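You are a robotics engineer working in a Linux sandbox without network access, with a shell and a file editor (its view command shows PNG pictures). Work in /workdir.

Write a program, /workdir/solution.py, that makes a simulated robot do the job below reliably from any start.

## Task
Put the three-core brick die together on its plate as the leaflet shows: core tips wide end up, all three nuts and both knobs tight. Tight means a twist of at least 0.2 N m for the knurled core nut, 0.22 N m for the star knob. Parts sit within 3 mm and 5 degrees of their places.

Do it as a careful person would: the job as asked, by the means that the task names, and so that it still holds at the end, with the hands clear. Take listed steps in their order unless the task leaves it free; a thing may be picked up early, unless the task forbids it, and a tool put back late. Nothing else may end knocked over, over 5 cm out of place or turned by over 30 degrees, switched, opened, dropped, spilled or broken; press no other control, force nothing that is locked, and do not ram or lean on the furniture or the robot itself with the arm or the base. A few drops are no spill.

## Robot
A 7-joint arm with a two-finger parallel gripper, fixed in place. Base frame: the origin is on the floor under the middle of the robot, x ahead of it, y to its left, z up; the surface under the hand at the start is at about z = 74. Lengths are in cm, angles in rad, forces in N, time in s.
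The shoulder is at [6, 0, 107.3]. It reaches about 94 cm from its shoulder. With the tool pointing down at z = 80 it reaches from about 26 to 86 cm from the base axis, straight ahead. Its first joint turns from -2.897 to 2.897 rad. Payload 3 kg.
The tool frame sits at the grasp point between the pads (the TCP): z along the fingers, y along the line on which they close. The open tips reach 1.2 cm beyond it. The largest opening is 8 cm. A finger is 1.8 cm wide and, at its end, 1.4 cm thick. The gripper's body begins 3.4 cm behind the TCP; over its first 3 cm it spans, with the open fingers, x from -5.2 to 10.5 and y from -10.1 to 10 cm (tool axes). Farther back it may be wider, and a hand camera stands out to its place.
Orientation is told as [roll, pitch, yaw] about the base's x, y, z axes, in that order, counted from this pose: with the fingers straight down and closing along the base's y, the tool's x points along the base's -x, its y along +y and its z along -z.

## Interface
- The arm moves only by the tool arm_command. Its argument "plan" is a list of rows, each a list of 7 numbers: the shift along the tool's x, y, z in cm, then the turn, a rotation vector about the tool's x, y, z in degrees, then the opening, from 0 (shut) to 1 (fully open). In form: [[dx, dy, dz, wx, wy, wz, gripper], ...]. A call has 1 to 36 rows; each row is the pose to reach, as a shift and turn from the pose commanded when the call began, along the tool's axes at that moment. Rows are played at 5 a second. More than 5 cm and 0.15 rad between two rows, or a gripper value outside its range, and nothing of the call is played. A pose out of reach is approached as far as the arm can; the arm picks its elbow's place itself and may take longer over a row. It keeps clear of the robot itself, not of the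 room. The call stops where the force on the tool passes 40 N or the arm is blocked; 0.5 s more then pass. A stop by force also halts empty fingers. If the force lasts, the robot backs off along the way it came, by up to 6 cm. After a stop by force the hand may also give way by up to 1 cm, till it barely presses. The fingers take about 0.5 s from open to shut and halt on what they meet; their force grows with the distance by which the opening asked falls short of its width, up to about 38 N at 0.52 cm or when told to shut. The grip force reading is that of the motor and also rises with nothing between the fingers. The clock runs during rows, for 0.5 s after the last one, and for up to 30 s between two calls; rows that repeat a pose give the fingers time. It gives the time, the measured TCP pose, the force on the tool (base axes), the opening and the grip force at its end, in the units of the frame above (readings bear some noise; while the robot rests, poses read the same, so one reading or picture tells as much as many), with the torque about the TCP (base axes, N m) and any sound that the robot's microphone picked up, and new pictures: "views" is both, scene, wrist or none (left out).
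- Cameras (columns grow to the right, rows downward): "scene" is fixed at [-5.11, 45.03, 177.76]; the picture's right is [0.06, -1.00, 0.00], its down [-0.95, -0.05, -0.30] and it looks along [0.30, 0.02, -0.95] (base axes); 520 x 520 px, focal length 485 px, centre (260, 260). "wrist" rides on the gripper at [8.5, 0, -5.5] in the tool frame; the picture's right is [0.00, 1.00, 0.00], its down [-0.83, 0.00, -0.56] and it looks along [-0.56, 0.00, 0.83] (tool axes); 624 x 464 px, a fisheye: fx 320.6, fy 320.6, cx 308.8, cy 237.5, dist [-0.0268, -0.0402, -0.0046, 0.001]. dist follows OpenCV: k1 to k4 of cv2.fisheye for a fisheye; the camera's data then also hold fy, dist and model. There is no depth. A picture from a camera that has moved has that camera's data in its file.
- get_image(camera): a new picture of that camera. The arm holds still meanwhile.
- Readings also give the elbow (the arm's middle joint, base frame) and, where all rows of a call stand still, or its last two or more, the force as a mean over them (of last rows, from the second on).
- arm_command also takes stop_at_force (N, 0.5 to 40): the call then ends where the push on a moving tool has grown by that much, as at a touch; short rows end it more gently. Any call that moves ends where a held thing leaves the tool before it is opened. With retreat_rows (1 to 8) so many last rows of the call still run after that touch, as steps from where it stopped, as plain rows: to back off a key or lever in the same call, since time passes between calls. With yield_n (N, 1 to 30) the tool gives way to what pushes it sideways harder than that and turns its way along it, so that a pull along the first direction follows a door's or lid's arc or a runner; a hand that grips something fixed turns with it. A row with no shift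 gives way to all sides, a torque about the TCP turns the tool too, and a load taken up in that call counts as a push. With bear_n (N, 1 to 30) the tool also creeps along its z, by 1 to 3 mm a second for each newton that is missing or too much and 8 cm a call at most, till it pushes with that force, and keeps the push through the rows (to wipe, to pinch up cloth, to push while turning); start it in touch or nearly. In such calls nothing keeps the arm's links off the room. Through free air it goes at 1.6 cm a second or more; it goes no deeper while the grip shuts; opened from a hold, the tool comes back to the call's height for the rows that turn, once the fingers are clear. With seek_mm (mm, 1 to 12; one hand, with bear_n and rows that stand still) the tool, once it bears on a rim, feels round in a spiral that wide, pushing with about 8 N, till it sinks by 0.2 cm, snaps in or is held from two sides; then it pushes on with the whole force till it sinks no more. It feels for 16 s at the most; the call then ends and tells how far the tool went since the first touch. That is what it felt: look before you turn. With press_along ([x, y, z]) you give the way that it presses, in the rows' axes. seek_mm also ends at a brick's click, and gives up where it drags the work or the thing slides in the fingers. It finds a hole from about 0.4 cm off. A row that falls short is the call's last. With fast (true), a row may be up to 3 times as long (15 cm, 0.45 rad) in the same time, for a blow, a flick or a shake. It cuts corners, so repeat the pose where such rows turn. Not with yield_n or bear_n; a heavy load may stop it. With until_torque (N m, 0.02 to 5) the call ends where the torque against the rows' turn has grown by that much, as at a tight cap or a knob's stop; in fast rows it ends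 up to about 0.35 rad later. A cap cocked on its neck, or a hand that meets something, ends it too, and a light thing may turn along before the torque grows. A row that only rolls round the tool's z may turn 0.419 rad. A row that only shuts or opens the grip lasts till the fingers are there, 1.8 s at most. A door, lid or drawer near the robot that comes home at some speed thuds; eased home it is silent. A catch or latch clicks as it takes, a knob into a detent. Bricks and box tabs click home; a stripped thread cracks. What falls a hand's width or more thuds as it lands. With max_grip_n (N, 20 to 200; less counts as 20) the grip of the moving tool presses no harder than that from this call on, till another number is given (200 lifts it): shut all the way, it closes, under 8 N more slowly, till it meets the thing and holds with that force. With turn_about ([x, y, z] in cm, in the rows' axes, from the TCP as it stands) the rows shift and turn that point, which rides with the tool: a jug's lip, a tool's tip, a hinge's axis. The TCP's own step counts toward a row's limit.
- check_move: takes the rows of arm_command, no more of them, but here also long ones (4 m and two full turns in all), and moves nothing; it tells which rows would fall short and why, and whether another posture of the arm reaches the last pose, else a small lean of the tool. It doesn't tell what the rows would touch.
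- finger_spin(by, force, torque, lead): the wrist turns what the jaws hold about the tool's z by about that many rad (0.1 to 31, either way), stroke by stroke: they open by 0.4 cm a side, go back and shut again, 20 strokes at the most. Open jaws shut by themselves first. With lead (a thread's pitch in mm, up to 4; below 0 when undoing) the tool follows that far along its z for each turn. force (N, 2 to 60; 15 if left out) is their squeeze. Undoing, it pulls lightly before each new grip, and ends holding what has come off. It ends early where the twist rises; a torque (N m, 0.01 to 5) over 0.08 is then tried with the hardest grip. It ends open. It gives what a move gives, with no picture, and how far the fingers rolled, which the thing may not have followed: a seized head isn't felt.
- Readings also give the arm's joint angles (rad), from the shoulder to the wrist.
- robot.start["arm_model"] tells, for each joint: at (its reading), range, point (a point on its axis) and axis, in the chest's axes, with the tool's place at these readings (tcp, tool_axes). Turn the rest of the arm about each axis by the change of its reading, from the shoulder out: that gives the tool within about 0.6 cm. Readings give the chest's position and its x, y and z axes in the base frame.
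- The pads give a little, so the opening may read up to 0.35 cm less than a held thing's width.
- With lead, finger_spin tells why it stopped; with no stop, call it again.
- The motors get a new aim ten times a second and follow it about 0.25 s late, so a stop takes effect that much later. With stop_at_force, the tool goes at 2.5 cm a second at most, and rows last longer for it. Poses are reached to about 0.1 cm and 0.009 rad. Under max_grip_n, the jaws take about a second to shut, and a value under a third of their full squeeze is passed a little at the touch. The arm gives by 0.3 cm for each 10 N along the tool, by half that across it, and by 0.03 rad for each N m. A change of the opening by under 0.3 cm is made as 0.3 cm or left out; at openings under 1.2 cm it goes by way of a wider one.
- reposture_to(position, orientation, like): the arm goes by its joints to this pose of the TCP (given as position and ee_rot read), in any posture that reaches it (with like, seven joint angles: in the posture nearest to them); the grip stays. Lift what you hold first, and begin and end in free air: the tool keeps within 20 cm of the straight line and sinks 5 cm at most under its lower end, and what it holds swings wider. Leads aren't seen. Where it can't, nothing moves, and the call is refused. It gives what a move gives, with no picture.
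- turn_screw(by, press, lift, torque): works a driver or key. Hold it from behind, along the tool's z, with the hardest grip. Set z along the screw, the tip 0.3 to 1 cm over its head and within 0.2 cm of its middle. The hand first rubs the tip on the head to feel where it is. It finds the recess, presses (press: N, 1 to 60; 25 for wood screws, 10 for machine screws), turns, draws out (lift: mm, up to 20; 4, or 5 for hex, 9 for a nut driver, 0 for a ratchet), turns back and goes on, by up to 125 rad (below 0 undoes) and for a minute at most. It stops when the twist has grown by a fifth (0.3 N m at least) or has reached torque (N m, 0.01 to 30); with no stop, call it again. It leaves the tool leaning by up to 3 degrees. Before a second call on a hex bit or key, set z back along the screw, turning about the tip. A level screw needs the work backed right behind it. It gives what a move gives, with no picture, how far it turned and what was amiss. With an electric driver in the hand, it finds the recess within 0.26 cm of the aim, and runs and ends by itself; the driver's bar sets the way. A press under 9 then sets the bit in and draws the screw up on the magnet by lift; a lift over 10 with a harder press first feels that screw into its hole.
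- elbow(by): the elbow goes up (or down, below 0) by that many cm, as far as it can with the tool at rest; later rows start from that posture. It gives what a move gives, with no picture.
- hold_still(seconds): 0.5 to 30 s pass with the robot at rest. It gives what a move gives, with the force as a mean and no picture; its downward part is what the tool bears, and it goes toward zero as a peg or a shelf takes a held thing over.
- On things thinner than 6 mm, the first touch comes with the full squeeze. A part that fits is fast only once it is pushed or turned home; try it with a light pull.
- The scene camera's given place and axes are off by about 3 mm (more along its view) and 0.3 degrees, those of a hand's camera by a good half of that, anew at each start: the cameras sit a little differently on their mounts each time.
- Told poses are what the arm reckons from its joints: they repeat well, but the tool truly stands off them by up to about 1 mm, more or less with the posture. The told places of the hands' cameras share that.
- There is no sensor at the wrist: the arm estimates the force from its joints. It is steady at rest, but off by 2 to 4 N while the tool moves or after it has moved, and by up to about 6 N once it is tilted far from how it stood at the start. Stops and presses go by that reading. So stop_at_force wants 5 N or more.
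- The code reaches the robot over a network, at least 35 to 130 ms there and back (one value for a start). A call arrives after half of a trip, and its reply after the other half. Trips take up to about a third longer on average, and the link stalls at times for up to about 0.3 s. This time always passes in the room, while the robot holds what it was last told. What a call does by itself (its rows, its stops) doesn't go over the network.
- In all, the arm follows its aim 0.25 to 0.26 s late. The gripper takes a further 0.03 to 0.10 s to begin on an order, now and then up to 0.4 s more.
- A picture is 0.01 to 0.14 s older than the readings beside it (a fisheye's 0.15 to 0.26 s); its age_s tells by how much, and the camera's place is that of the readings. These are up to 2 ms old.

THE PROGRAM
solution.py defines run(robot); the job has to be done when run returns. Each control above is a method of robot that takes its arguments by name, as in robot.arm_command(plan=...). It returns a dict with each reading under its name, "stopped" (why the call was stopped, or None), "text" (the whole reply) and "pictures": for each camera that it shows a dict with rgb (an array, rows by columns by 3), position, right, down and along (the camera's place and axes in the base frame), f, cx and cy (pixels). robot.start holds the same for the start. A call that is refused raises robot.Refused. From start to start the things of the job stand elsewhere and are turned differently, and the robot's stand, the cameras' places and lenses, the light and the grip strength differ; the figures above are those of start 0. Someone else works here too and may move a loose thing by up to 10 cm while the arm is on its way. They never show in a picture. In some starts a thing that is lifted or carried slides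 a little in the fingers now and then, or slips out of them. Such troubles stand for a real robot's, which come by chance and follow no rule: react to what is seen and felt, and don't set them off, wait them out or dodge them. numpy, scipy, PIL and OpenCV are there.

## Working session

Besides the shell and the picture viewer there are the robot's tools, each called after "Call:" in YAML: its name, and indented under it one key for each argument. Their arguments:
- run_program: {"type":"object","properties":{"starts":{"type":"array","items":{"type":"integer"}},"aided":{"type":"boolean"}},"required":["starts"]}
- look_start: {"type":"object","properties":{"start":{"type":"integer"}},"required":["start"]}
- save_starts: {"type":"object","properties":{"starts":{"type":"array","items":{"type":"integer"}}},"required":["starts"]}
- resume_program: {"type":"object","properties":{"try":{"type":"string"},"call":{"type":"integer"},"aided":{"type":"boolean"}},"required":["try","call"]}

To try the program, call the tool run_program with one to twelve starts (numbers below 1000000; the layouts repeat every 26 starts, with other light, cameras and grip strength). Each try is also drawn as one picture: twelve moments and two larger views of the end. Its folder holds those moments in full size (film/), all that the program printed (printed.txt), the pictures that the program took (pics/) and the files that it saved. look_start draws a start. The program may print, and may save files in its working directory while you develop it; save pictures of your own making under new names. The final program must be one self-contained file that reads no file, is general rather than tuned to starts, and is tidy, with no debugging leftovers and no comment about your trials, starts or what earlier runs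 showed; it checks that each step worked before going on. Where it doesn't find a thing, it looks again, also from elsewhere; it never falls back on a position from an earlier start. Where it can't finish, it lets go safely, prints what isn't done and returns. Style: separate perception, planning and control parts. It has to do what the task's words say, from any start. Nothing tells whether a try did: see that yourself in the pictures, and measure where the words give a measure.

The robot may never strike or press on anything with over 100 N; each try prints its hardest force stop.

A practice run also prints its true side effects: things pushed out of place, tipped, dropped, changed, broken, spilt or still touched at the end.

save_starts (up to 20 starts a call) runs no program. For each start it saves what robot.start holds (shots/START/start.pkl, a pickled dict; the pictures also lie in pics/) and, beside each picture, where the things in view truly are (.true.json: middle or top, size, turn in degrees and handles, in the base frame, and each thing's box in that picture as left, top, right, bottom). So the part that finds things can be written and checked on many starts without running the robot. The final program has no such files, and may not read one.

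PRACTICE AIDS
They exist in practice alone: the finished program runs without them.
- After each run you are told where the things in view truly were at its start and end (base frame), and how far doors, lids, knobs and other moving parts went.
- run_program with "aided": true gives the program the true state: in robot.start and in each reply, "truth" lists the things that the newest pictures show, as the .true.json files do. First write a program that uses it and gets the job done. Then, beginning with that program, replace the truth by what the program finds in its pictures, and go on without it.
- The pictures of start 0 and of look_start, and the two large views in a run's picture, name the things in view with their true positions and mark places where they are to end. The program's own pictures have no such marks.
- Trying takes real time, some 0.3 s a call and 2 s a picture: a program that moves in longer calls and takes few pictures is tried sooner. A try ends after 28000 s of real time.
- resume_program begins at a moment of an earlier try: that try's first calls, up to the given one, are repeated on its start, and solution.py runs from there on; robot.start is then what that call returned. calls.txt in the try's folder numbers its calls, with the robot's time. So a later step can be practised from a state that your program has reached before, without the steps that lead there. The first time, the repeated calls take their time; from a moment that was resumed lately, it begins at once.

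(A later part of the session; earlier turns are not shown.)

Call:
run_program:
  starts: [312,315,317,318,319,325,326,327,329,330,332,336]
  aided: false

```text
start 312: the program ran to its end; ended at 2692 s after 747 calls; force stops 0; side effects: none; picture: runs/042_start312/film.png
truly, at the start (base frame, cm): core bridge middle [29.5, 43.1, 77.1], turned -46.0 degrees; core sleeve middle [59.0, 27.5, 74.9], turned 134.0 degrees; core tip middle [56.0, 37.8, 75.1], turned 156.0 degrees; core sleeve middle [58.6, 54.0, 74.9], turned 96.0 degrees; core tip middle [52.7, 26.4, 75.1], turned -63.0 degrees; core sleeve middle [70.3, 37.6, 74.9], turned -25.0 degrees; core tip middle [62.2, 44.3, 75.1], turned 128.0 degrees; short liner middle [14.1, 64.2, 75.5], turned -34.0 degrees; short liner middle [21.1, 71.0, 75.5], turned -37.0 degrees; short liner middle [22.7, 82.2, 75.5], turned -112.0 degrees; short liner middle [42.9, 65.6, 75.5], turned -31.0 degrees; long liner middle [6.6, 60.8, 75.5], turned -56.0 degrees; clamp bar middle [20.3, 36.1, 74.5], turned -46.0 degrees; long liner middle [-1.2, 59.2, 75.5], turned 145.0 degrees; clamp bar middle [23.5, 41.1, 74.5], turned -36.0 degrees; knurled core nut middle [40.8, 27.3, 74.6], turned 109.0 degrees
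truly, at the end (base frame, cm): core bridge middle [38.0, 52.1, 78.0], turned -45.0 degrees; core tip middle [43.1, 47.0, 79.0], turned 154.0 degrees; core tip middle [33.0, 57.2, 79.0], turned -67.0 degrees; core tip middle [38.0, 52.1, 79.0], turned 122.0 degrees; short liner middle [28.5, 51.9, 77.7], turned -45.0 degrees; short liner middle [47.6, 52.2, 77.7], turned 135.0 degrees; short liner middle [37.9, 42.5, 77.7], turned -45.0 degrees; short liner middle [38.2, 61.7, 77.7], turned 135.0 degrees; long liner middle [28.4, 61.8, 77.7], turned -135.0 degrees; clamp bar middle [33.2, 47.2, 79.7], turned -45.0 degrees; long liner middle [47.6, 42.5, 77.7], turned 45.0 degrees; clamp bar middle [42.9, 57.0, 79.7], turned -45.0 degrees; knurled core nut middle [32.9, 57.2, 80.8], turned 86.0 degrees; knurled core nut middle [38.0, 52.1, 80.8], turned 139.0 degrees; knurled core nut middle [43.1, 47.0, 80.8], turned -64.0 degrees; star knob middle [33.1, 47.2, 81.0], turned 138.0 degrees
Trying again at the core sleeve: the core sleeve is not between the fingers.
Trying again at the short liner: the part slipped out of the fingers.
Trying again at the short liner: the part slipped out of the fingers.
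Trying again at the short liner: the part slipped out of the fingers.
Trying again at the short liner: the part slipped out of the fingers.
Trying again at the short liner: the part slipped out of the fingers.
Trying again at the short liner: the part slipped out of the fingers.
The die is assembled.

start 315: the program ran to its end; ended at 1895 s after 529 calls; force stops 0; side effects: none; picture: runs/042_start315/film.png
truly, at the start (base frame, cm): core bridge middle [33.4, 45.2, 77.1], turned -47.0 degrees; core sleeve middle [67.6, 52.8, 74.9], turned 3.0 degrees; core tip middle [56.2, 19.1, 75.1], turned 140.0 degrees; core sleeve middle [40.2, 21.3, 74.9], turned 139.0 degrees; core tip middle [57.3, 36.0, 75.1], turned 33.0 degrees; core sleeve middle [63.0, 45.2, 74.9], turned -92.0 degrees; core tip middle [76.8, 50.5, 75.1], turned 153.0 degrees; short liner middle [15.2, 72.4, 75.5], turned -47.0 degrees; short liner middle [20.6, 74.0, 75.5], turned -47.0 degrees; short liner middle [21.0, 80.5, 75.5], turned -49.0 degrees; short liner middle [26.1, 85.5, 75.5], turned 150.0 degrees; long liner middle [9.2, 61.3, 75.5], turned -62.0 degrees; clamp bar middle [9.2, 52.5, 74.5], turned -45.0 degrees; long liner middle [12.0, 69.4, 75.5], turned -44.0 degrees; clamp bar middle [27.2, 44.1, 74.5], turned -40.0 degrees; knurled core nut middle [39.1, 27.9, 74.6], turned 102.0 degrees
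truly, at the end (base frame, cm): core bridge middle [41.6, 55.6, 78.0], turned -45.0 degrees; core sleeve middle [46.6, 50.4, 77.0], turned 2.0 degrees; core tip middle [36.5, 60.7, 79.0], turned 140.0 degrees; core sleeve middle [36.5, 60.7, 77.0], turned 139.0 degrees; core tip middle [41.6, 55.6, 79.0], turned 41.0 degrees; core sleeve middle [41.6, 55.6, 77.0], turned -78.0 degrees; core tip middle [46.6, 50.4, 79.0], turned -13.0 degrees; short liner middle [32.0, 55.5, 77.7], turned -45.0 degrees; short liner middle [41.4, 46.1, 77.7], turned -45.0 degrees; short liner middle [41.7, 65.2, 77.7], turned -44.0 degrees; short liner middle [51.1, 55.9, 77.7], turned 135.0 degrees; long liner middle [32.0, 65.3, 77.7], turned -135.0 degrees; clamp bar middle [36.7, 50.7, 79.7], turned -45.0 degrees; long liner middle [51.2, 46.1, 77.7], turned -135.0 degrees; clamp bar middle [46.5, 60.5, 79.7], turned -45.0 degrees; knurled core nut middle [36.5, 60.7, 80.8], turned 81.0 degrees
Trying again at the core nut: the part slipped out of the fingers.
The die is assembled.

start 317: the program ran to its end; ended at 2713 s after 849 calls; force stops 0; side effects: none; picture: runs/042_start317/film.png
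truly, at the start (base frame, cm): core bridge middle [25.8, 46.4, 77.1], turned -46.0 degrees; core sleeve middle [54.3, 54.2, 74.9], turned -26.0 degrees; core tip middle [54.1, 36.9, 75.1], turned -59.0 degrees; core sleeve middle [59.9, 28.4, 74.9], turned 59.0 degrees; core tip middle [54.6, 24.1, 75.1], turned -79.0 degrees; core sleeve middle [62.4, 31.9, 74.9], turned 149.0 degrees; core tip middle [60.3, 44.6, 75.1], turned -54.0 degrees; short liner middle [18.8, 67.8, 75.5], turned 134.0 degrees; short liner middle [28.2, 82.9, 75.5], turned 133.0 degrees; short liner middle [40.6, 70.6, 75.5], turned 135.0 degrees; short liner middle [21.1, 77.2, 75.5], turned -62.0 degrees; long liner middle [8.9, 61.5, 75.5], turned -162.0 degrees; clamp bar middle [17.4, 39.2, 74.5], turned 140.0 degrees; long liner middle [6.5, 73.8, 75.5], turned -130.0 degrees; clamp bar middle [24.2, 40.5, 74.5], turned -44.0 degrees; knurled core nut middle [47.0, 30.3, 74.6], turned -137.0 degrees
truly, at the end (base frame, cm): core bridge middle [38.0, 52.1, 78.0], turned -45.0 degrees; core sleeve middle [43.1, 46.9, 77.0], turned -29.0 degrees; core tip middle [43.1, 46.9, 79.0], turned -94.0 degrees; core sleeve middle [38.1, 52.0, 77.0], turned 84.0 degrees; core tip middle [32.9, 57.2, 79.0], turned -93.0 degrees; core sleeve middle [33.0, 57.2, 77.0], turned 147.0 degrees; core tip middle [38.0, 52.1, 79.0], turned -62.0 degrees; short liner middle [38.2, 61.7, 77.7], turned 135.0 degrees; short liner middle [47.6, 52.2, 77.7], turned 135.0 degrees; short liner middle [28.5, 51.9, 77.7], turned 135.0 degrees; short liner middle [37.8, 42.5, 77.7], turned -45.0 degrees; long liner middle [28.4, 61.7, 77.7], turned 45.0 degrees; clamp bar middle [23.8, 40.1, 75.0], turned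 136.0 degrees; long liner middle [47.6, 42.4, 77.7], turned 45.0 degrees; clamp bar middle [25.0, 41.3, 74.5], turned -44.0 degrees; knurled core nut middle [32.9, 57.2, 80.8], turned 167.0 degrees
Trying again at the core bridge: the part slipped out of the fingers.
Trying again at the long liner: the part slipped out of the fingers.
Trying again at the clamp bar: the part slipped out of the fingers.
Trying again at the clamp bar: the clamp bar is not between the fingers.
Trying again at the clamp bar: the clamp bar is not between the fingers.
Trying again at the clamp bar: the part slipped out of the fingers.
Trying again at the clamp bar: the clamp bar is not between the fingers.
Trying again at the clamp bar: the fingers did not shut on the clamp bar.
Trying again at the clamp bar: the clamp bar is not between the fingers.
Trying again at the clamp bar: the clamp bar was not where it had been seen.
Trying again at the clamp bar: the clamp bar is not between the fingers.
Trying again at the clamp bar: the fingers did not get down to the clamp bar.
Trying again at the clamp bar: the fingers did not get down to the clamp bar.
Trying again at the clamp bar: the fingers did not get down to the clamp bar.
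Trying again at the clamp bar: the fingers did not get down to the clamp bar.
Trying again at the clamp bar: the fingers did not get down to the clamp bar.
Trying again at the clamp bar: the fingers did not get down to the clamp bar.
Trying again at the clamp bar: the fingers did not get down to the clamp bar.
Stopped: the clamp bar could not be mounted. Not mounted: clamp bar, clamp bar, star knob, star knob.

start 318: the program ran to its end; ended at 1915 s after 500 calls; force stops 0; side effects: none; picture: runs/042_start318/film.png
truly, at the start (base frame, cm): core bridge middle [29.6, 34.8, 77.1], turned -50.0 degrees; core sleeve middle [56.5, 14.4, 74.9], turned -151.0 degrees; core tip middle [53.0, 17.7, 75.1], turned -59.0 degrees; core sleeve middle [80.7, 19.8, 74.9], turned 50.0 degrees; core tip middle [50.7, 25.5, 75.1], turned -42.0 degrees; core sleeve middle [41.3, 18.8, 74.9], turned -72.0 degrees; core tip middle [65.9, 35.8, 75.1], turned -151.0 degrees; short liner middle [21.7, 83.1, 75.5], turned -161.0 degrees; short liner middle [18.0, 62.5, 75.5], turned 119.0 degrees; short liner middle [20.3, 69.1, 75.5], turned -42.0 degrees; short liner middle [26.9, 72.9, 75.5], turned -26.0 degrees; long liner middle [7.6, 52.3, 75.5], turned -39.0 degrees; clamp bar middle [12.9, 37.7, 74.5], turned -50.0 degrees; long liner middle [8.3, 58.6, 75.5], turned -51.0 degrees; clamp bar middle [25.5, 32.5, 74.5], turned -45.0 degrees; knurled core nut middle [59.4, 4.8, 74.6], turned -54.0 degrees
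truly, at the end (base frame, cm): core bridge middle [37.9, 45.0, 78.0], turned -45.0 degrees; core tip middle [32.8, 50.1, 79.0], turned -63.0 degrees; core tip middle [37.9, 45.0, 79.0], turned -33.0 degrees; core tip middle [43.0, 40.0, 79.0], turned -155.0 degrees; short liner middle [47.5, 45.2, 77.7], turned 135.0 degrees; short liner middle [28.4, 44.8, 77.7], turned 135.0 degrees; short liner middle [37.8, 35.5, 77.7], turned -45.0 degrees; short liner middle [38.2, 54.6, 77.7], turned -45.0 degrees; long liner middle [47.5, 35.4, 77.7], turned -135.0 degrees; clamp bar middle [33.0, 40.2, 79.7], turned -45.0 degrees; long liner middle [28.4, 54.7, 77.7], turned -135.0 degrees; clamp bar middle [42.8, 49.9, 79.7], turned -45.0 degrees; knurled core nut middle [32.8, 50.1, 80.8], turned -75.0 degrees; knurled core nut middle [43.0, 39.9, 80.8], turned 32.0 degrees; knurled core nut middle [37.9, 45.0, 80.8], turned 61.0 degrees; star knob middle [33.1, 40.2, 81.0], turned -133.0 degrees
The die is assembled.

start 319: the program ran to its end; ended at 1668 s after 454 calls; force stops 0; side effects: none; picture: runs/042_start319/film.png
truly, at the start (base frame, cm): core bridge middle [29.9, 40.5, 77.1], turned -45.0 degrees; core sleeve middle [60.3, 38.6, 74.9], turned -103.0 degrees; core tip middle [54.8, 23.6, 75.1], turned 98.0 degrees; core sleeve middle [66.1, 25.9, 74.9], turned -59.0 degrees; core tip middle [68.0, 35.7, 75.1], turned -73.0 degrees; core sleeve middle [59.5, 53.0, 74.9], turned -125.0 degrees; core tip middle [75.5, 41.8, 75.1], turned -22.0 degrees; short liner middle [27.2, 64.7, 75.5], turned -142.0 degrees; short liner middle [18.4, 77.8, 75.5], turned -139.0 degrees; short liner middle [41.0, 68.8, 75.5], turned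 158.0 degrees; short liner middle [26.8, 77.0, 75.5], turned -131.0 degrees; long liner middle [3.2, 59.4, 75.5], turned 158.0 degrees; clamp bar middle [24.5, 30.4, 74.5], turned -45.0 degrees; long liner middle [12.0, 60.4, 75.5], turned -41.0 degrees; clamp bar middle [26.6, 36.3, 74.5], turned -39.0 degrees; knurled core nut middle [46.7, 16.9, 74.6], turned 159.0 degrees
truly, at the end (base frame, cm): core bridge middle [41.5, 48.6, 78.0], turned -45.0 degrees; core tip middle [36.5, 53.7, 79.0], turned 113.0 degrees; core tip middle [41.5, 48.6, 79.0], turned -74.0 degrees; core tip middle [46.6, 43.4, 79.0], turned -8.0 degrees; short liner middle [41.7, 58.2, 77.7], turned -45.0 degrees; short liner middle [41.3, 39.0, 77.7], turned 135.0 degrees; short liner middle [32.0, 48.4, 77.7], turned -45.0 degrees; short liner middle [51.1, 48.8, 77.7], turned -45.0 degrees; long liner middle [31.9, 58.2, 77.7], turned 45.0 degrees; clamp bar middle [36.6, 43.8, 79.7], turned -45.0 degrees; long liner middle [51.1, 39.0, 77.7], turned -135.0 degrees; clamp bar middle [46.4, 53.5, 79.7], turned -45.0 degrees; knurled core nut middle [36.4, 53.7, 80.8], turned 166.0 degrees; knurled core nut middle [41.5, 48.6, 80.8], turned -88.0 degrees; knurled core nut middle [46.6, 43.5, 80.8], turned -122.0 degrees; star knob middle [46.4, 53.5, 81.0], turned 126.0 degrees
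Trying again at the core nut: the core nut is not between the fingers.
Trying again at the core nut: the part slipped out of the fingers.
The die is assembled.

start 325: the program ran to its end; ended at 2785 s after 668 calls; force stops 0; side effects: none; picture: runs/042_start325/film.png
truly, at the start (base frame, cm): core bridge middle [25.5, 38.5, 77.1], turned -44.0 degrees; core sleeve middle [67.8, 26.4, 74.9], turned 3.0 degrees; core tip middle [39.2, 24.2, 75.1], turned -25.0 degrees; core sleeve middle [45.2, 22.1, 74.9], turned 21.0 degrees; core tip middle [54.1, 41.1, 75.1], turned -70.0 degrees; core sleeve middle [63.8, 19.1, 74.9], turned 14.0 degrees; core tip middle [49.4, 30.3, 75.1], turned 58.0 degrees; short liner middle [6.4, 68.0, 75.5], turned -36.0 degrees; short liner middle [17.3, 79.9, 75.5], turned -15.0 degrees; short liner middle [11.5, 74.8, 75.5], turned -38.0 degrees; short liner middle [46.6, 55.8, 75.5], turned 112.0 degrees; long liner middle [-0.6, 57.3, 75.5], turned -44.0 degrees; clamp bar middle [3.2, 46.4, 74.5], turned 130.0 degrees; long liner middle [-0.4, 68.4, 75.5], turned -44.0 degrees; clamp bar middle [19.6, 38.5, 74.5], turned -45.0 degrees; knurled core nut middle [40.8, 11.1, 74.6], turned 101.0 degrees
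truly, at the end (base frame, cm): core bridge middle [30.9, 52.1, 78.0], turned -45.0 degrees; core tip middle [25.8, 57.3, 79.0], turned -31.0 degrees; core tip middle [35.9, 47.0, 79.0], turned -64.0 degrees; core tip middle [30.8, 52.1, 79.0], turned 52.0 degrees; short liner middle [31.1, 61.7, 77.7], turned -45.0 degrees; short liner middle [40.5, 52.3, 77.7], turned -45.0 degrees; short liner middle [30.7, 42.6, 77.7], turned -45.0 degrees; short liner middle [21.3, 51.9, 77.7], turned 135.0 degrees; long liner middle [21.2, 61.7, 77.7], turned -135.0 degrees; clamp bar middle [26.0, 47.3, 79.7], turned 135.0 degrees; long liner middle [40.5, 42.5, 77.7], turned -135.0 degrees; clamp bar middle [35.8, 57.0, 79.7], turned -45.0 degrees; knurled core nut middle [25.8, 57.3, 80.8], turned 105.0 degrees; knurled core nut middle [30.9, 52.1, 80.8], turned -91.0 degrees; knurled core nut middle [35.9, 47.0, 80.8], turned -1.0 degrees; star knob middle [35.8, 57.0, 81.0], turned 178.0 degrees
A core nut was turned with the hardest grip, but its torque could not be felt.
A core nut was turned with the hardest grip, but its torque could not be felt.
The die is assembled.

start 326: the program ran to its end; ended at 1879 s after 498 calls; force stops 0; side effects: none; picture: runs/042_start326/film.png
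truly, at the start (base frame, cm): core bridge middle [46.6, 19.2, 77.1], turned -88.0 degrees; core sleeve middle [58.5, -12.5, 74.9], turned 68.0 degrees; core tip middle [59.8, -0.5, 75.1], turned -101.0 degrees; core sleeve middle [35.8, -11.5, 74.9], turned 99.0 degrees; core tip middle [67.5, -3.7, 75.1], turned -58.0 degrees; core sleeve middle [40.5, -21.1, 74.9], turned 22.0 degrees; core tip middle [74.3, -8.7, 75.1], turned -36.0 degrees; short liner middle [57.9, 60.7, 75.5], turned -174.0 degrees; short liner middle [74.1, 50.1, 75.5], turned 45.0 degrees; short liner middle [65.0, 47.6, 75.5], turned -95.0 degrees; short liner middle [55.6, 43.9, 75.5], turned 28.0 degrees; long liner middle [44.2, 46.3, 75.5], turned -107.0 degrees; clamp bar middle [35.8, 15.8, 74.5], turned -83.0 degrees; long liner middle [35.5, 55.1, 75.5], turned -90.0 degrees; clamp bar middle [41.7, 18.8, 74.5], turned -89.0 degrees; knurled core nut middle [36.7, -16.6, 74.6], turned -20.0 degrees
truly, at the end (base frame, cm): core bridge middle [58.7, 20.0, 78.0], turned -90.0 degrees; core tip middle [58.7, 20.1, 79.0], turned -32.0 degrees; core tip middle [58.7, 27.3, 79.0], turned -53.0 degrees; core tip middle [58.6, 12.8, 79.0], turned -40.0 degrees; short liner middle [65.6, 26.6, 77.7], turned -90.0 degrees; short liner middle [65.5, 13.3, 77.7], turned 90.0 degrees; short liner middle [51.8, 13.4, 77.7], turned -90.0 degrees; short liner middle [51.8, 26.6, 77.7], turned 90.0 degrees; long liner middle [58.7, 33.6, 77.7], turned 180.0 degrees; clamp bar middle [51.8, 20.1, 79.7], turned -90.0 degrees; long liner middle [58.6, 6.4, 77.7], turned -180.0 degrees; clamp bar middle [65.6, 20.0, 79.7], turned -90.0 degrees; knurled core nut middle [58.7, 27.2, 80.8], turned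 -46.0 degrees; knurled core nut middle [58.7, 20.0, 80.8], turned -113.0 degrees; knurled core nut middle [58.6, 12.8, 80.8], turned -68.0 degrees; star knob middle [65.6, 20.0, 81.0], turned 120.0 degrees
The die is assembled.

start 327: the program ran to its end; ended at 1890 s after 479 calls; force stops 0; side effects: none; picture: runs/042_start327/film.png
truly, at the start (base frame, cm): core bridge middle [29.5, 36.4, 77.1], turned -44.0 degrees; core sleeve middle [67.3, 26.5, 74.9], turned 1.0 degrees; core tip middle [57.9, 34.3, 75.1], turned -20.0 degrees; core sleeve middle [63.1, 40.5, 74.9], turned 45.0 degrees; core tip middle [62.6, 19.8, 75.1], turned -40.0 degrees; core sleeve middle [52.2, 7.7, 74.9], turned -66.0 degrees; core tip middle [70.3, 21.4, 75.1], turned 63.0 degrees; short liner middle [3.0, 48.2, 75.5], turned -62.0 degrees; short liner middle [19.5, 62.0, 75.5], turned -28.0 degrees; short liner middle [49.3, 52.1, 75.5], turned -59.0 degrees; short liner middle [27.1, 70.0, 75.5], turned -170.0 degrees; long liner middle [4.8, 55.0, 75.5], turned -49.0 degrees; clamp bar middle [19.5, 32.0, 74.5], turned -50.0 degrees; long liner middle [9.9, 55.8, 75.5], turned -45.0 degrees; clamp bar middle [29.7, 30.3, 74.5], turned -46.0 degrees; knurled core nut middle [34.2, 17.9, 74.6], turned -38.0 degrees
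truly, at the end (base frame, cm): core bridge middle [37.9, 45.1, 78.0], turned -45.0 degrees; core tip middle [43.0, 39.9, 79.0], turned -56.0 degrees; core tip middle [32.9, 50.2, 79.0], turned -42.0 degrees; core tip middle [37.9, 45.1, 79.0], turned 59.0 degrees; short liner middle [37.8, 35.4, 77.7], turned -45.0 degrees; short liner middle [38.2, 54.6, 77.7], turned -45.0 degrees; short liner middle [28.4, 44.9, 77.7], turned -45.0 degrees; short liner middle [47.5, 45.2, 77.7], turned 135.0 degrees; long liner middle [47.5, 35.4, 77.7], turned -135.0 degrees; clamp bar middle [33.0, 40.2, 79.7], turned -45.0 degrees; long liner middle [28.3, 54.6, 77.7], turned -135.0 degrees; clamp bar middle [42.9, 49.9, 79.7], turned -45.0 degrees; knurled core nut middle [32.9, 50.2, 80.8], turned -32.0 degrees; knurled core nut middle [43.0, 40.0, 80.8], turned 56.0 degrees; knurled core nut middle [37.9, 45.1, 80.8], turned 160.0 degrees; star knob middle [42.8, 49.9, 81.0], turned 91.0 degrees
Trying again at the core nut: the part slipped out of the fingers.
The die is assembled.

start 329: the program ran to its end; ended at 1779 s after 472 calls; force stops 0; side effects: none; picture: runs/042_start329/film.png
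truly, at the start (base frame, cm): core bridge middle [22.6, 41.7, 77.1], turned -49.0 degrees; core sleeve middle [60.1, 19.0, 74.9], turned -157.0 degrees; core tip middle [33.4, 25.4, 75.1], turned -25.0 degrees; core sleeve middle [70.2, 43.7, 74.9], turned 5.0 degrees; core tip middle [50.9, 32.4, 75.1], turned -51.0 degrees; core sleeve middle [35.6, 20.8, 74.9], turned 34.0 degrees; core tip middle [60.6, 41.4, 75.1], turned 115.0 degrees; short liner middle [24.4, 82.2, 75.5], turned -31.0 degrees; short liner middle [6.9, 61.0, 75.5], turned 79.0 degrees; short liner middle [44.8, 58.6, 75.5], turned 126.0 degrees; short liner middle [18.4, 70.0, 75.5], turned -32.0 degrees; long liner middle [-3.7, 55.5, 75.5], turned 124.0 degrees; clamp bar middle [39.4, 10.4, 74.5], turned -44.0 degrees; long liner middle [3.7, 73.9, 75.5], turned -139.0 degrees; clamp bar middle [16.5, 37.6, 74.5], turned -46.0 degrees; knurled core nut middle [51.9, 10.2, 74.6], turned 12.0 degrees
truly, at the end (base frame, cm): core bridge middle [34.4, 48.6, 78.0], turned -45.0 degrees; core tip middle [29.4, 53.7, 79.0], turned -29.0 degrees; core tip middle [34.4, 48.6, 79.0], turned -58.0 degrees; core tip middle [39.5, 43.4, 79.0], turned 113.0 degrees; short liner middle [44.0, 48.7, 77.7], turned -45.0 degrees; short liner middle [34.2, 39.0, 77.7], turned 135.0 degrees; short liner middle [24.9, 48.4, 77.7], turned 135.0 degrees; short liner middle [34.6, 58.1, 77.7], turned -45.0 degrees; long liner middle [24.8, 58.2, 77.7], turned 45.0 degrees; clamp bar middle [29.5, 43.7, 79.7], turned 135.0 degrees; long liner middle [44.0, 39.0, 77.7], turned -135.0 degrees; clamp bar middle [39.3, 53.4, 79.7], turned -45.0 degrees; knurled core nut middle [29.4, 53.7, 80.8], turned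 -12.0 degrees; knurled core nut middle [34.4, 48.6, 80.8], turned 145.0 degrees; knurled core nut middle [39.5, 43.5, 80.8], turned -134.0 degrees; star knob middle [29.5, 43.7, 81.0], turned 104.0 degrees
The die is assembled.

start 330: the program ran to its end; ended at 2448 s after 595 calls; force stops 0; side effects: none; picture: runs/042_start330/film.png
truly, at the start (base frame, cm): core bridge middle [45.5, 16.6, 77.1], turned -95.0 degrees; core sleeve middle [81.7, -18.4, 74.9], turned -5.0 degrees; core tip middle [46.8, -14.8, 75.1], turned -65.0 degrees; core sleeve middle [62.8, -33.2, 74.9], turned -116.0 degrees; core tip middle [60.7, -7.5, 75.1], turned -88.0 degrees; core sleeve middle [57.6, -30.8, 74.9], turned 4.0 degrees; core tip middle [55.1, -8.4, 75.1], turned -116.0 degrees; short liner middle [52.2, 40.7, 75.5], turned -92.0 degrees; short liner middle [56.1, 45.8, 75.5], turned -89.0 degrees; short liner middle [59.9, 40.8, 75.5], turned -87.0 degrees; short liner middle [72.4, 41.8, 75.5], turned -13.0 degrees; long liner middle [37.4, 44.6, 75.5], turned -94.0 degrees; clamp bar middle [34.2, 14.8, 74.5], turned -91.0 degrees; long liner middle [44.6, 42.0, 75.5], turned -107.0 degrees; clamp bar middle [41.0, 15.0, 74.5], turned -90.0 degrees; knurled core nut middle [45.5, -8.6, 74.6], turned -28.0 degrees
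truly, at the end (base frame, cm): core bridge middle [58.7, 15.0, 78.0], turned -90.0 degrees; core tip middle [58.7, 22.2, 79.0], turned -58.0 degrees; core tip middle [58.7, 7.8, 79.0], turned -94.0 degrees; core tip middle [58.7, 15.0, 79.0], turned -103.0 degrees; short liner middle [51.8, 8.3, 77.7], turned -90.0 degrees; short liner middle [65.6, 21.6, 77.7], turned -90.0 degrees; short liner middle [65.6, 8.3, 77.7], turned -90.0 degrees; short liner middle [51.8, 21.6, 77.7], turned 90.0 degrees; long liner middle [58.7, 28.6, 77.7], turned 180.0 degrees; clamp bar middle [51.8, 15.1, 79.7], turned -90.0 degrees; long liner middle [58.7, 1.4, 77.7], turned 180.0 degrees; clamp bar middle [65.6, 14.9, 79.7], turned -90.0 degrees; knurled core nut middle [58.7, 22.2, 80.8], turned -56.0 degrees; knurled core nut middle [58.7, 15.0, 80.8], turned -109.0 degrees; knurled core nut middle [58.7, 7.8, 80.8], turned -84.0 degrees; star knob middle [51.8, 15.0, 81.0], turned 44.0 degrees
Trying again at the core tip: the part slipped out of the fingers.
A core nut was turned with the hardest grip, but its torque could not be felt.
The die is assembled.

start 332: the program ran to its end; ended at 1664 s after 441 calls; force stops 0; side effects: none; picture: runs/042_start332/film.png
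truly, at the start (base frame, cm): core bridge middle [55.0, 49.0, 77.1], turned -44.0 degrees; core sleeve middle [79.1, 38.8, 74.9], turned -170.0 degrees; core tip middle [47.5, 18.0, 75.1], turned -162.0 degrees; core sleeve middle [42.8, 21.9, 74.9], turned -32.0 degrees; core tip middle [53.6, 15.4, 75.1], turned -115.0 degrees; core sleeve middle [31.1, 33.9, 74.9], turned 140.0 degrees; core tip middle [52.3, 23.8, 75.1], turned -67.0 degrees; short liner middle [10.5, 59.5, 75.5], turned -39.0 degrees; short liner middle [14.0, 62.9, 75.5], turned -46.0 degrees; short liner middle [17.2, 70.2, 75.5], turned -43.0 degrees; short liner middle [21.4, 74.5, 75.5], turned 115.0 degrees; long liner middle [1.9, 54.4, 75.5], turned 131.0 degrees; clamp bar middle [22.1, 29.1, 74.5], turned -45.0 degrees; long liner middle [10.3, 52.9, 75.5], turned -50.0 degrees; clamp bar middle [27.5, 30.2, 74.5], turned -41.0 degrees; knurled core nut middle [71.2, 9.6, 74.6], turned 154.0 degrees
truly, at the end (base frame, cm): core bridge middle [38.0, 45.1, 78.0], turned -45.0 degrees; core tip middle [32.9, 50.1, 79.0], turned -149.0 degrees; core tip middle [37.9, 45.0, 79.0], turned -103.0 degrees; core tip middle [43.0, 39.9, 79.0], turned -68.0 degrees; short liner middle [47.5, 45.2, 77.7], turned -45.0 degrees; short liner middle [38.2, 54.6, 77.7], turned -45.0 degrees; short liner middle [28.4, 44.8, 77.7], turned -45.0 degrees; short liner middle [37.8, 35.5, 77.7], turned 134.0 degrees; long liner middle [28.4, 54.7, 77.7], turned 45.0 degrees; clamp bar middle [33.0, 40.2, 79.7], turned -45.0 degrees; long liner middle [47.5, 35.4, 77.7], turned -135.0 degrees; clamp bar middle [42.9, 49.9, 79.7], turned -45.0 degrees; knurled core nut middle [38.0, 45.1, 80.8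], turned 129.0 degrees; knurled core nut middle [32.9, 50.2, 80.8], turned -66.0 degrees; knurled core nut middle [43.0, 39.9, 80.8], turned -38.0 degrees; star knob middle [33.1, 40.2, 81.0], turned 122.0 degrees
The die is assembled.

start 336: the program ran to its end; ended at 1802 s after 483 calls; force stops 0; side effects: none; picture: runs/042_start336/film.png
truly, at the start (base frame, cm): core bridge middle [24.8, 40.6, 77.1], turned -46.0 degrees; core sleeve middle [39.2, 16.5, 74.9], turned -106.0 degrees; core tip middle [36.1, 26.1, 75.1], turned -60.0 degrees; core sleeve middle [47.2, 55.3, 74.9], turned 28.0 degrees; core tip middle [54.8, 30.8, 75.1], turned -41.0 degrees; core sleeve middle [69.9, 38.9, 74.9], turned 77.0 degrees; core tip middle [50.6, 25.9, 75.1], turned -56.0 degrees; short liner middle [11.6, 69.1, 75.5], turned -69.0 degrees; short liner middle [28.6, 78.1, 75.5], turned 58.0 degrees; short liner middle [18.6, 81.6, 75.5], turned -109.0 degrees; short liner middle [37.8, 63.3, 75.5], turned 147.0 degrees; long liner middle [1.2, 61.1, 75.5], turned -31.0 degrees; clamp bar middle [26.1, 19.9, 74.5], turned -44.0 degrees; long liner middle [-3.4, 58.1, 75.5], turned -47.0 degrees; clamp bar middle [16.1, 39.8, 74.5], turned -46.0 degrees; knurled core nut middle [44.1, 21.9, 74.6], turned 117.0 degrees
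truly, at the end (base frame, cm): core bridge middle [34.4, 48.6, 78.0], turned -45.0 degrees; core tip middle [29.3, 53.7, 79.0], turned -64.0 degrees; core tip middle [39.5, 43.5, 79.0], turned -57.0 degrees; core tip middle [34.4, 48.6, 79.0], turned -60.0 degrees; short liner middle [44.0, 48.8, 77.7], turned -45.0 degrees; short liner middle [24.8, 48.5, 77.7], turned 135.0 degrees; short liner middle [34.2, 39.0, 77.7], turned -45.0 degrees; short liner middle [34.6, 58.1, 77.7], turned 135.0 degrees; long liner middle [44.0, 38.9, 77.7], turned -135.0 degrees; clamp bar middle [39.4, 53.5, 79.7], turned -45.0 degrees; long liner middle [24.8, 58.2, 77.7], turned -135.0 degrees; clamp bar middle [29.5, 43.7, 79.7], turned -45.0 degrees; knurled core nut middle [29.3, 53.7, 80.8], turned 95.0 degrees; knurled core nut middle [34.4, 48.6, 80.8], turned -111.0 degrees; knurled core nut middle [39.5, 43.5, 80.8], turned -34.0 degrees; star knob middle [29.5, 43.7, 81.0], turned 34.0 degrees
Trying again at the short liner: the fingers did not get down to the short liner.
The die is assembled.
```

```bash
cd /workdir; ls runs/042_start317 runs/042_start317/pics | head -30; ls runs/042_start317/pics | wc -l; cat runs/042_start317/printed.txt | head -40; cp solution.py tmp/solution_042.py; cp -r src tmp/src_bak_042
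```

```text
runs/042_start317:
calls.txt
film
film.png
pics
printed.txt
solution.py

runs/042_start317/pics:
000_scene.json
000_scene.png
000_wrist.json
000_wrist.png
003_wrist.json
003_wrist.png
005_wrist.json
005_wrist.png
008_wrist.json
008_wrist.png
011_wrist.json
011_wrist.png
014_wrist.json
014_wrist.png
016_wrist.json
016_wrist.png
020_wrist.json
020_wrist.png
023_wrist.json
023_wrist.png
026_wrist.json
488
Trying again at the core bridge: the part slipped out of the fingers.
Trying again at the long liner: the part slipped out of the fingers.
Trying again at the clamp bar: the part slipped out of the fingers.
Trying again at the clamp bar: the clamp bar is not between the fingers.
Trying again at the clamp bar: the clamp bar is not between the fingers.
Trying again at the clamp bar: the part slipped out of the fingers.
Trying again at the clamp bar: the clamp bar is not between the fingers.
Trying again at the clamp bar: the fingers did not shut on the clamp bar.
Trying again at the clamp bar: the clamp bar is not between the fingers.
Trying again at the clamp bar: the clamp bar was not where it had been seen.
Trying again at the clamp bar: the clamp bar is not between the fingers.
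Trying again at the clamp bar: the fingers did not get down to the clamp bar.
Trying again at the clamp bar: the fingers did not get down to the clamp bar.
Trying again at the clamp bar: the fingers did not get down to the clamp bar.
Trying again at the clamp bar: the fingers did not get down to the clamp bar.
Trying again at the clamp bar: the fingers did not get down to the clamp bar.
Trying again at the clamp bar: the fingers did not get down to the clamp bar.
Trying again at the clamp bar: the fingers did not get down to the clamp bar.
Stopped: the clamp bar could not be mounted. Not mounted: clamp bar, clamp bar, star knob, star knob.
```

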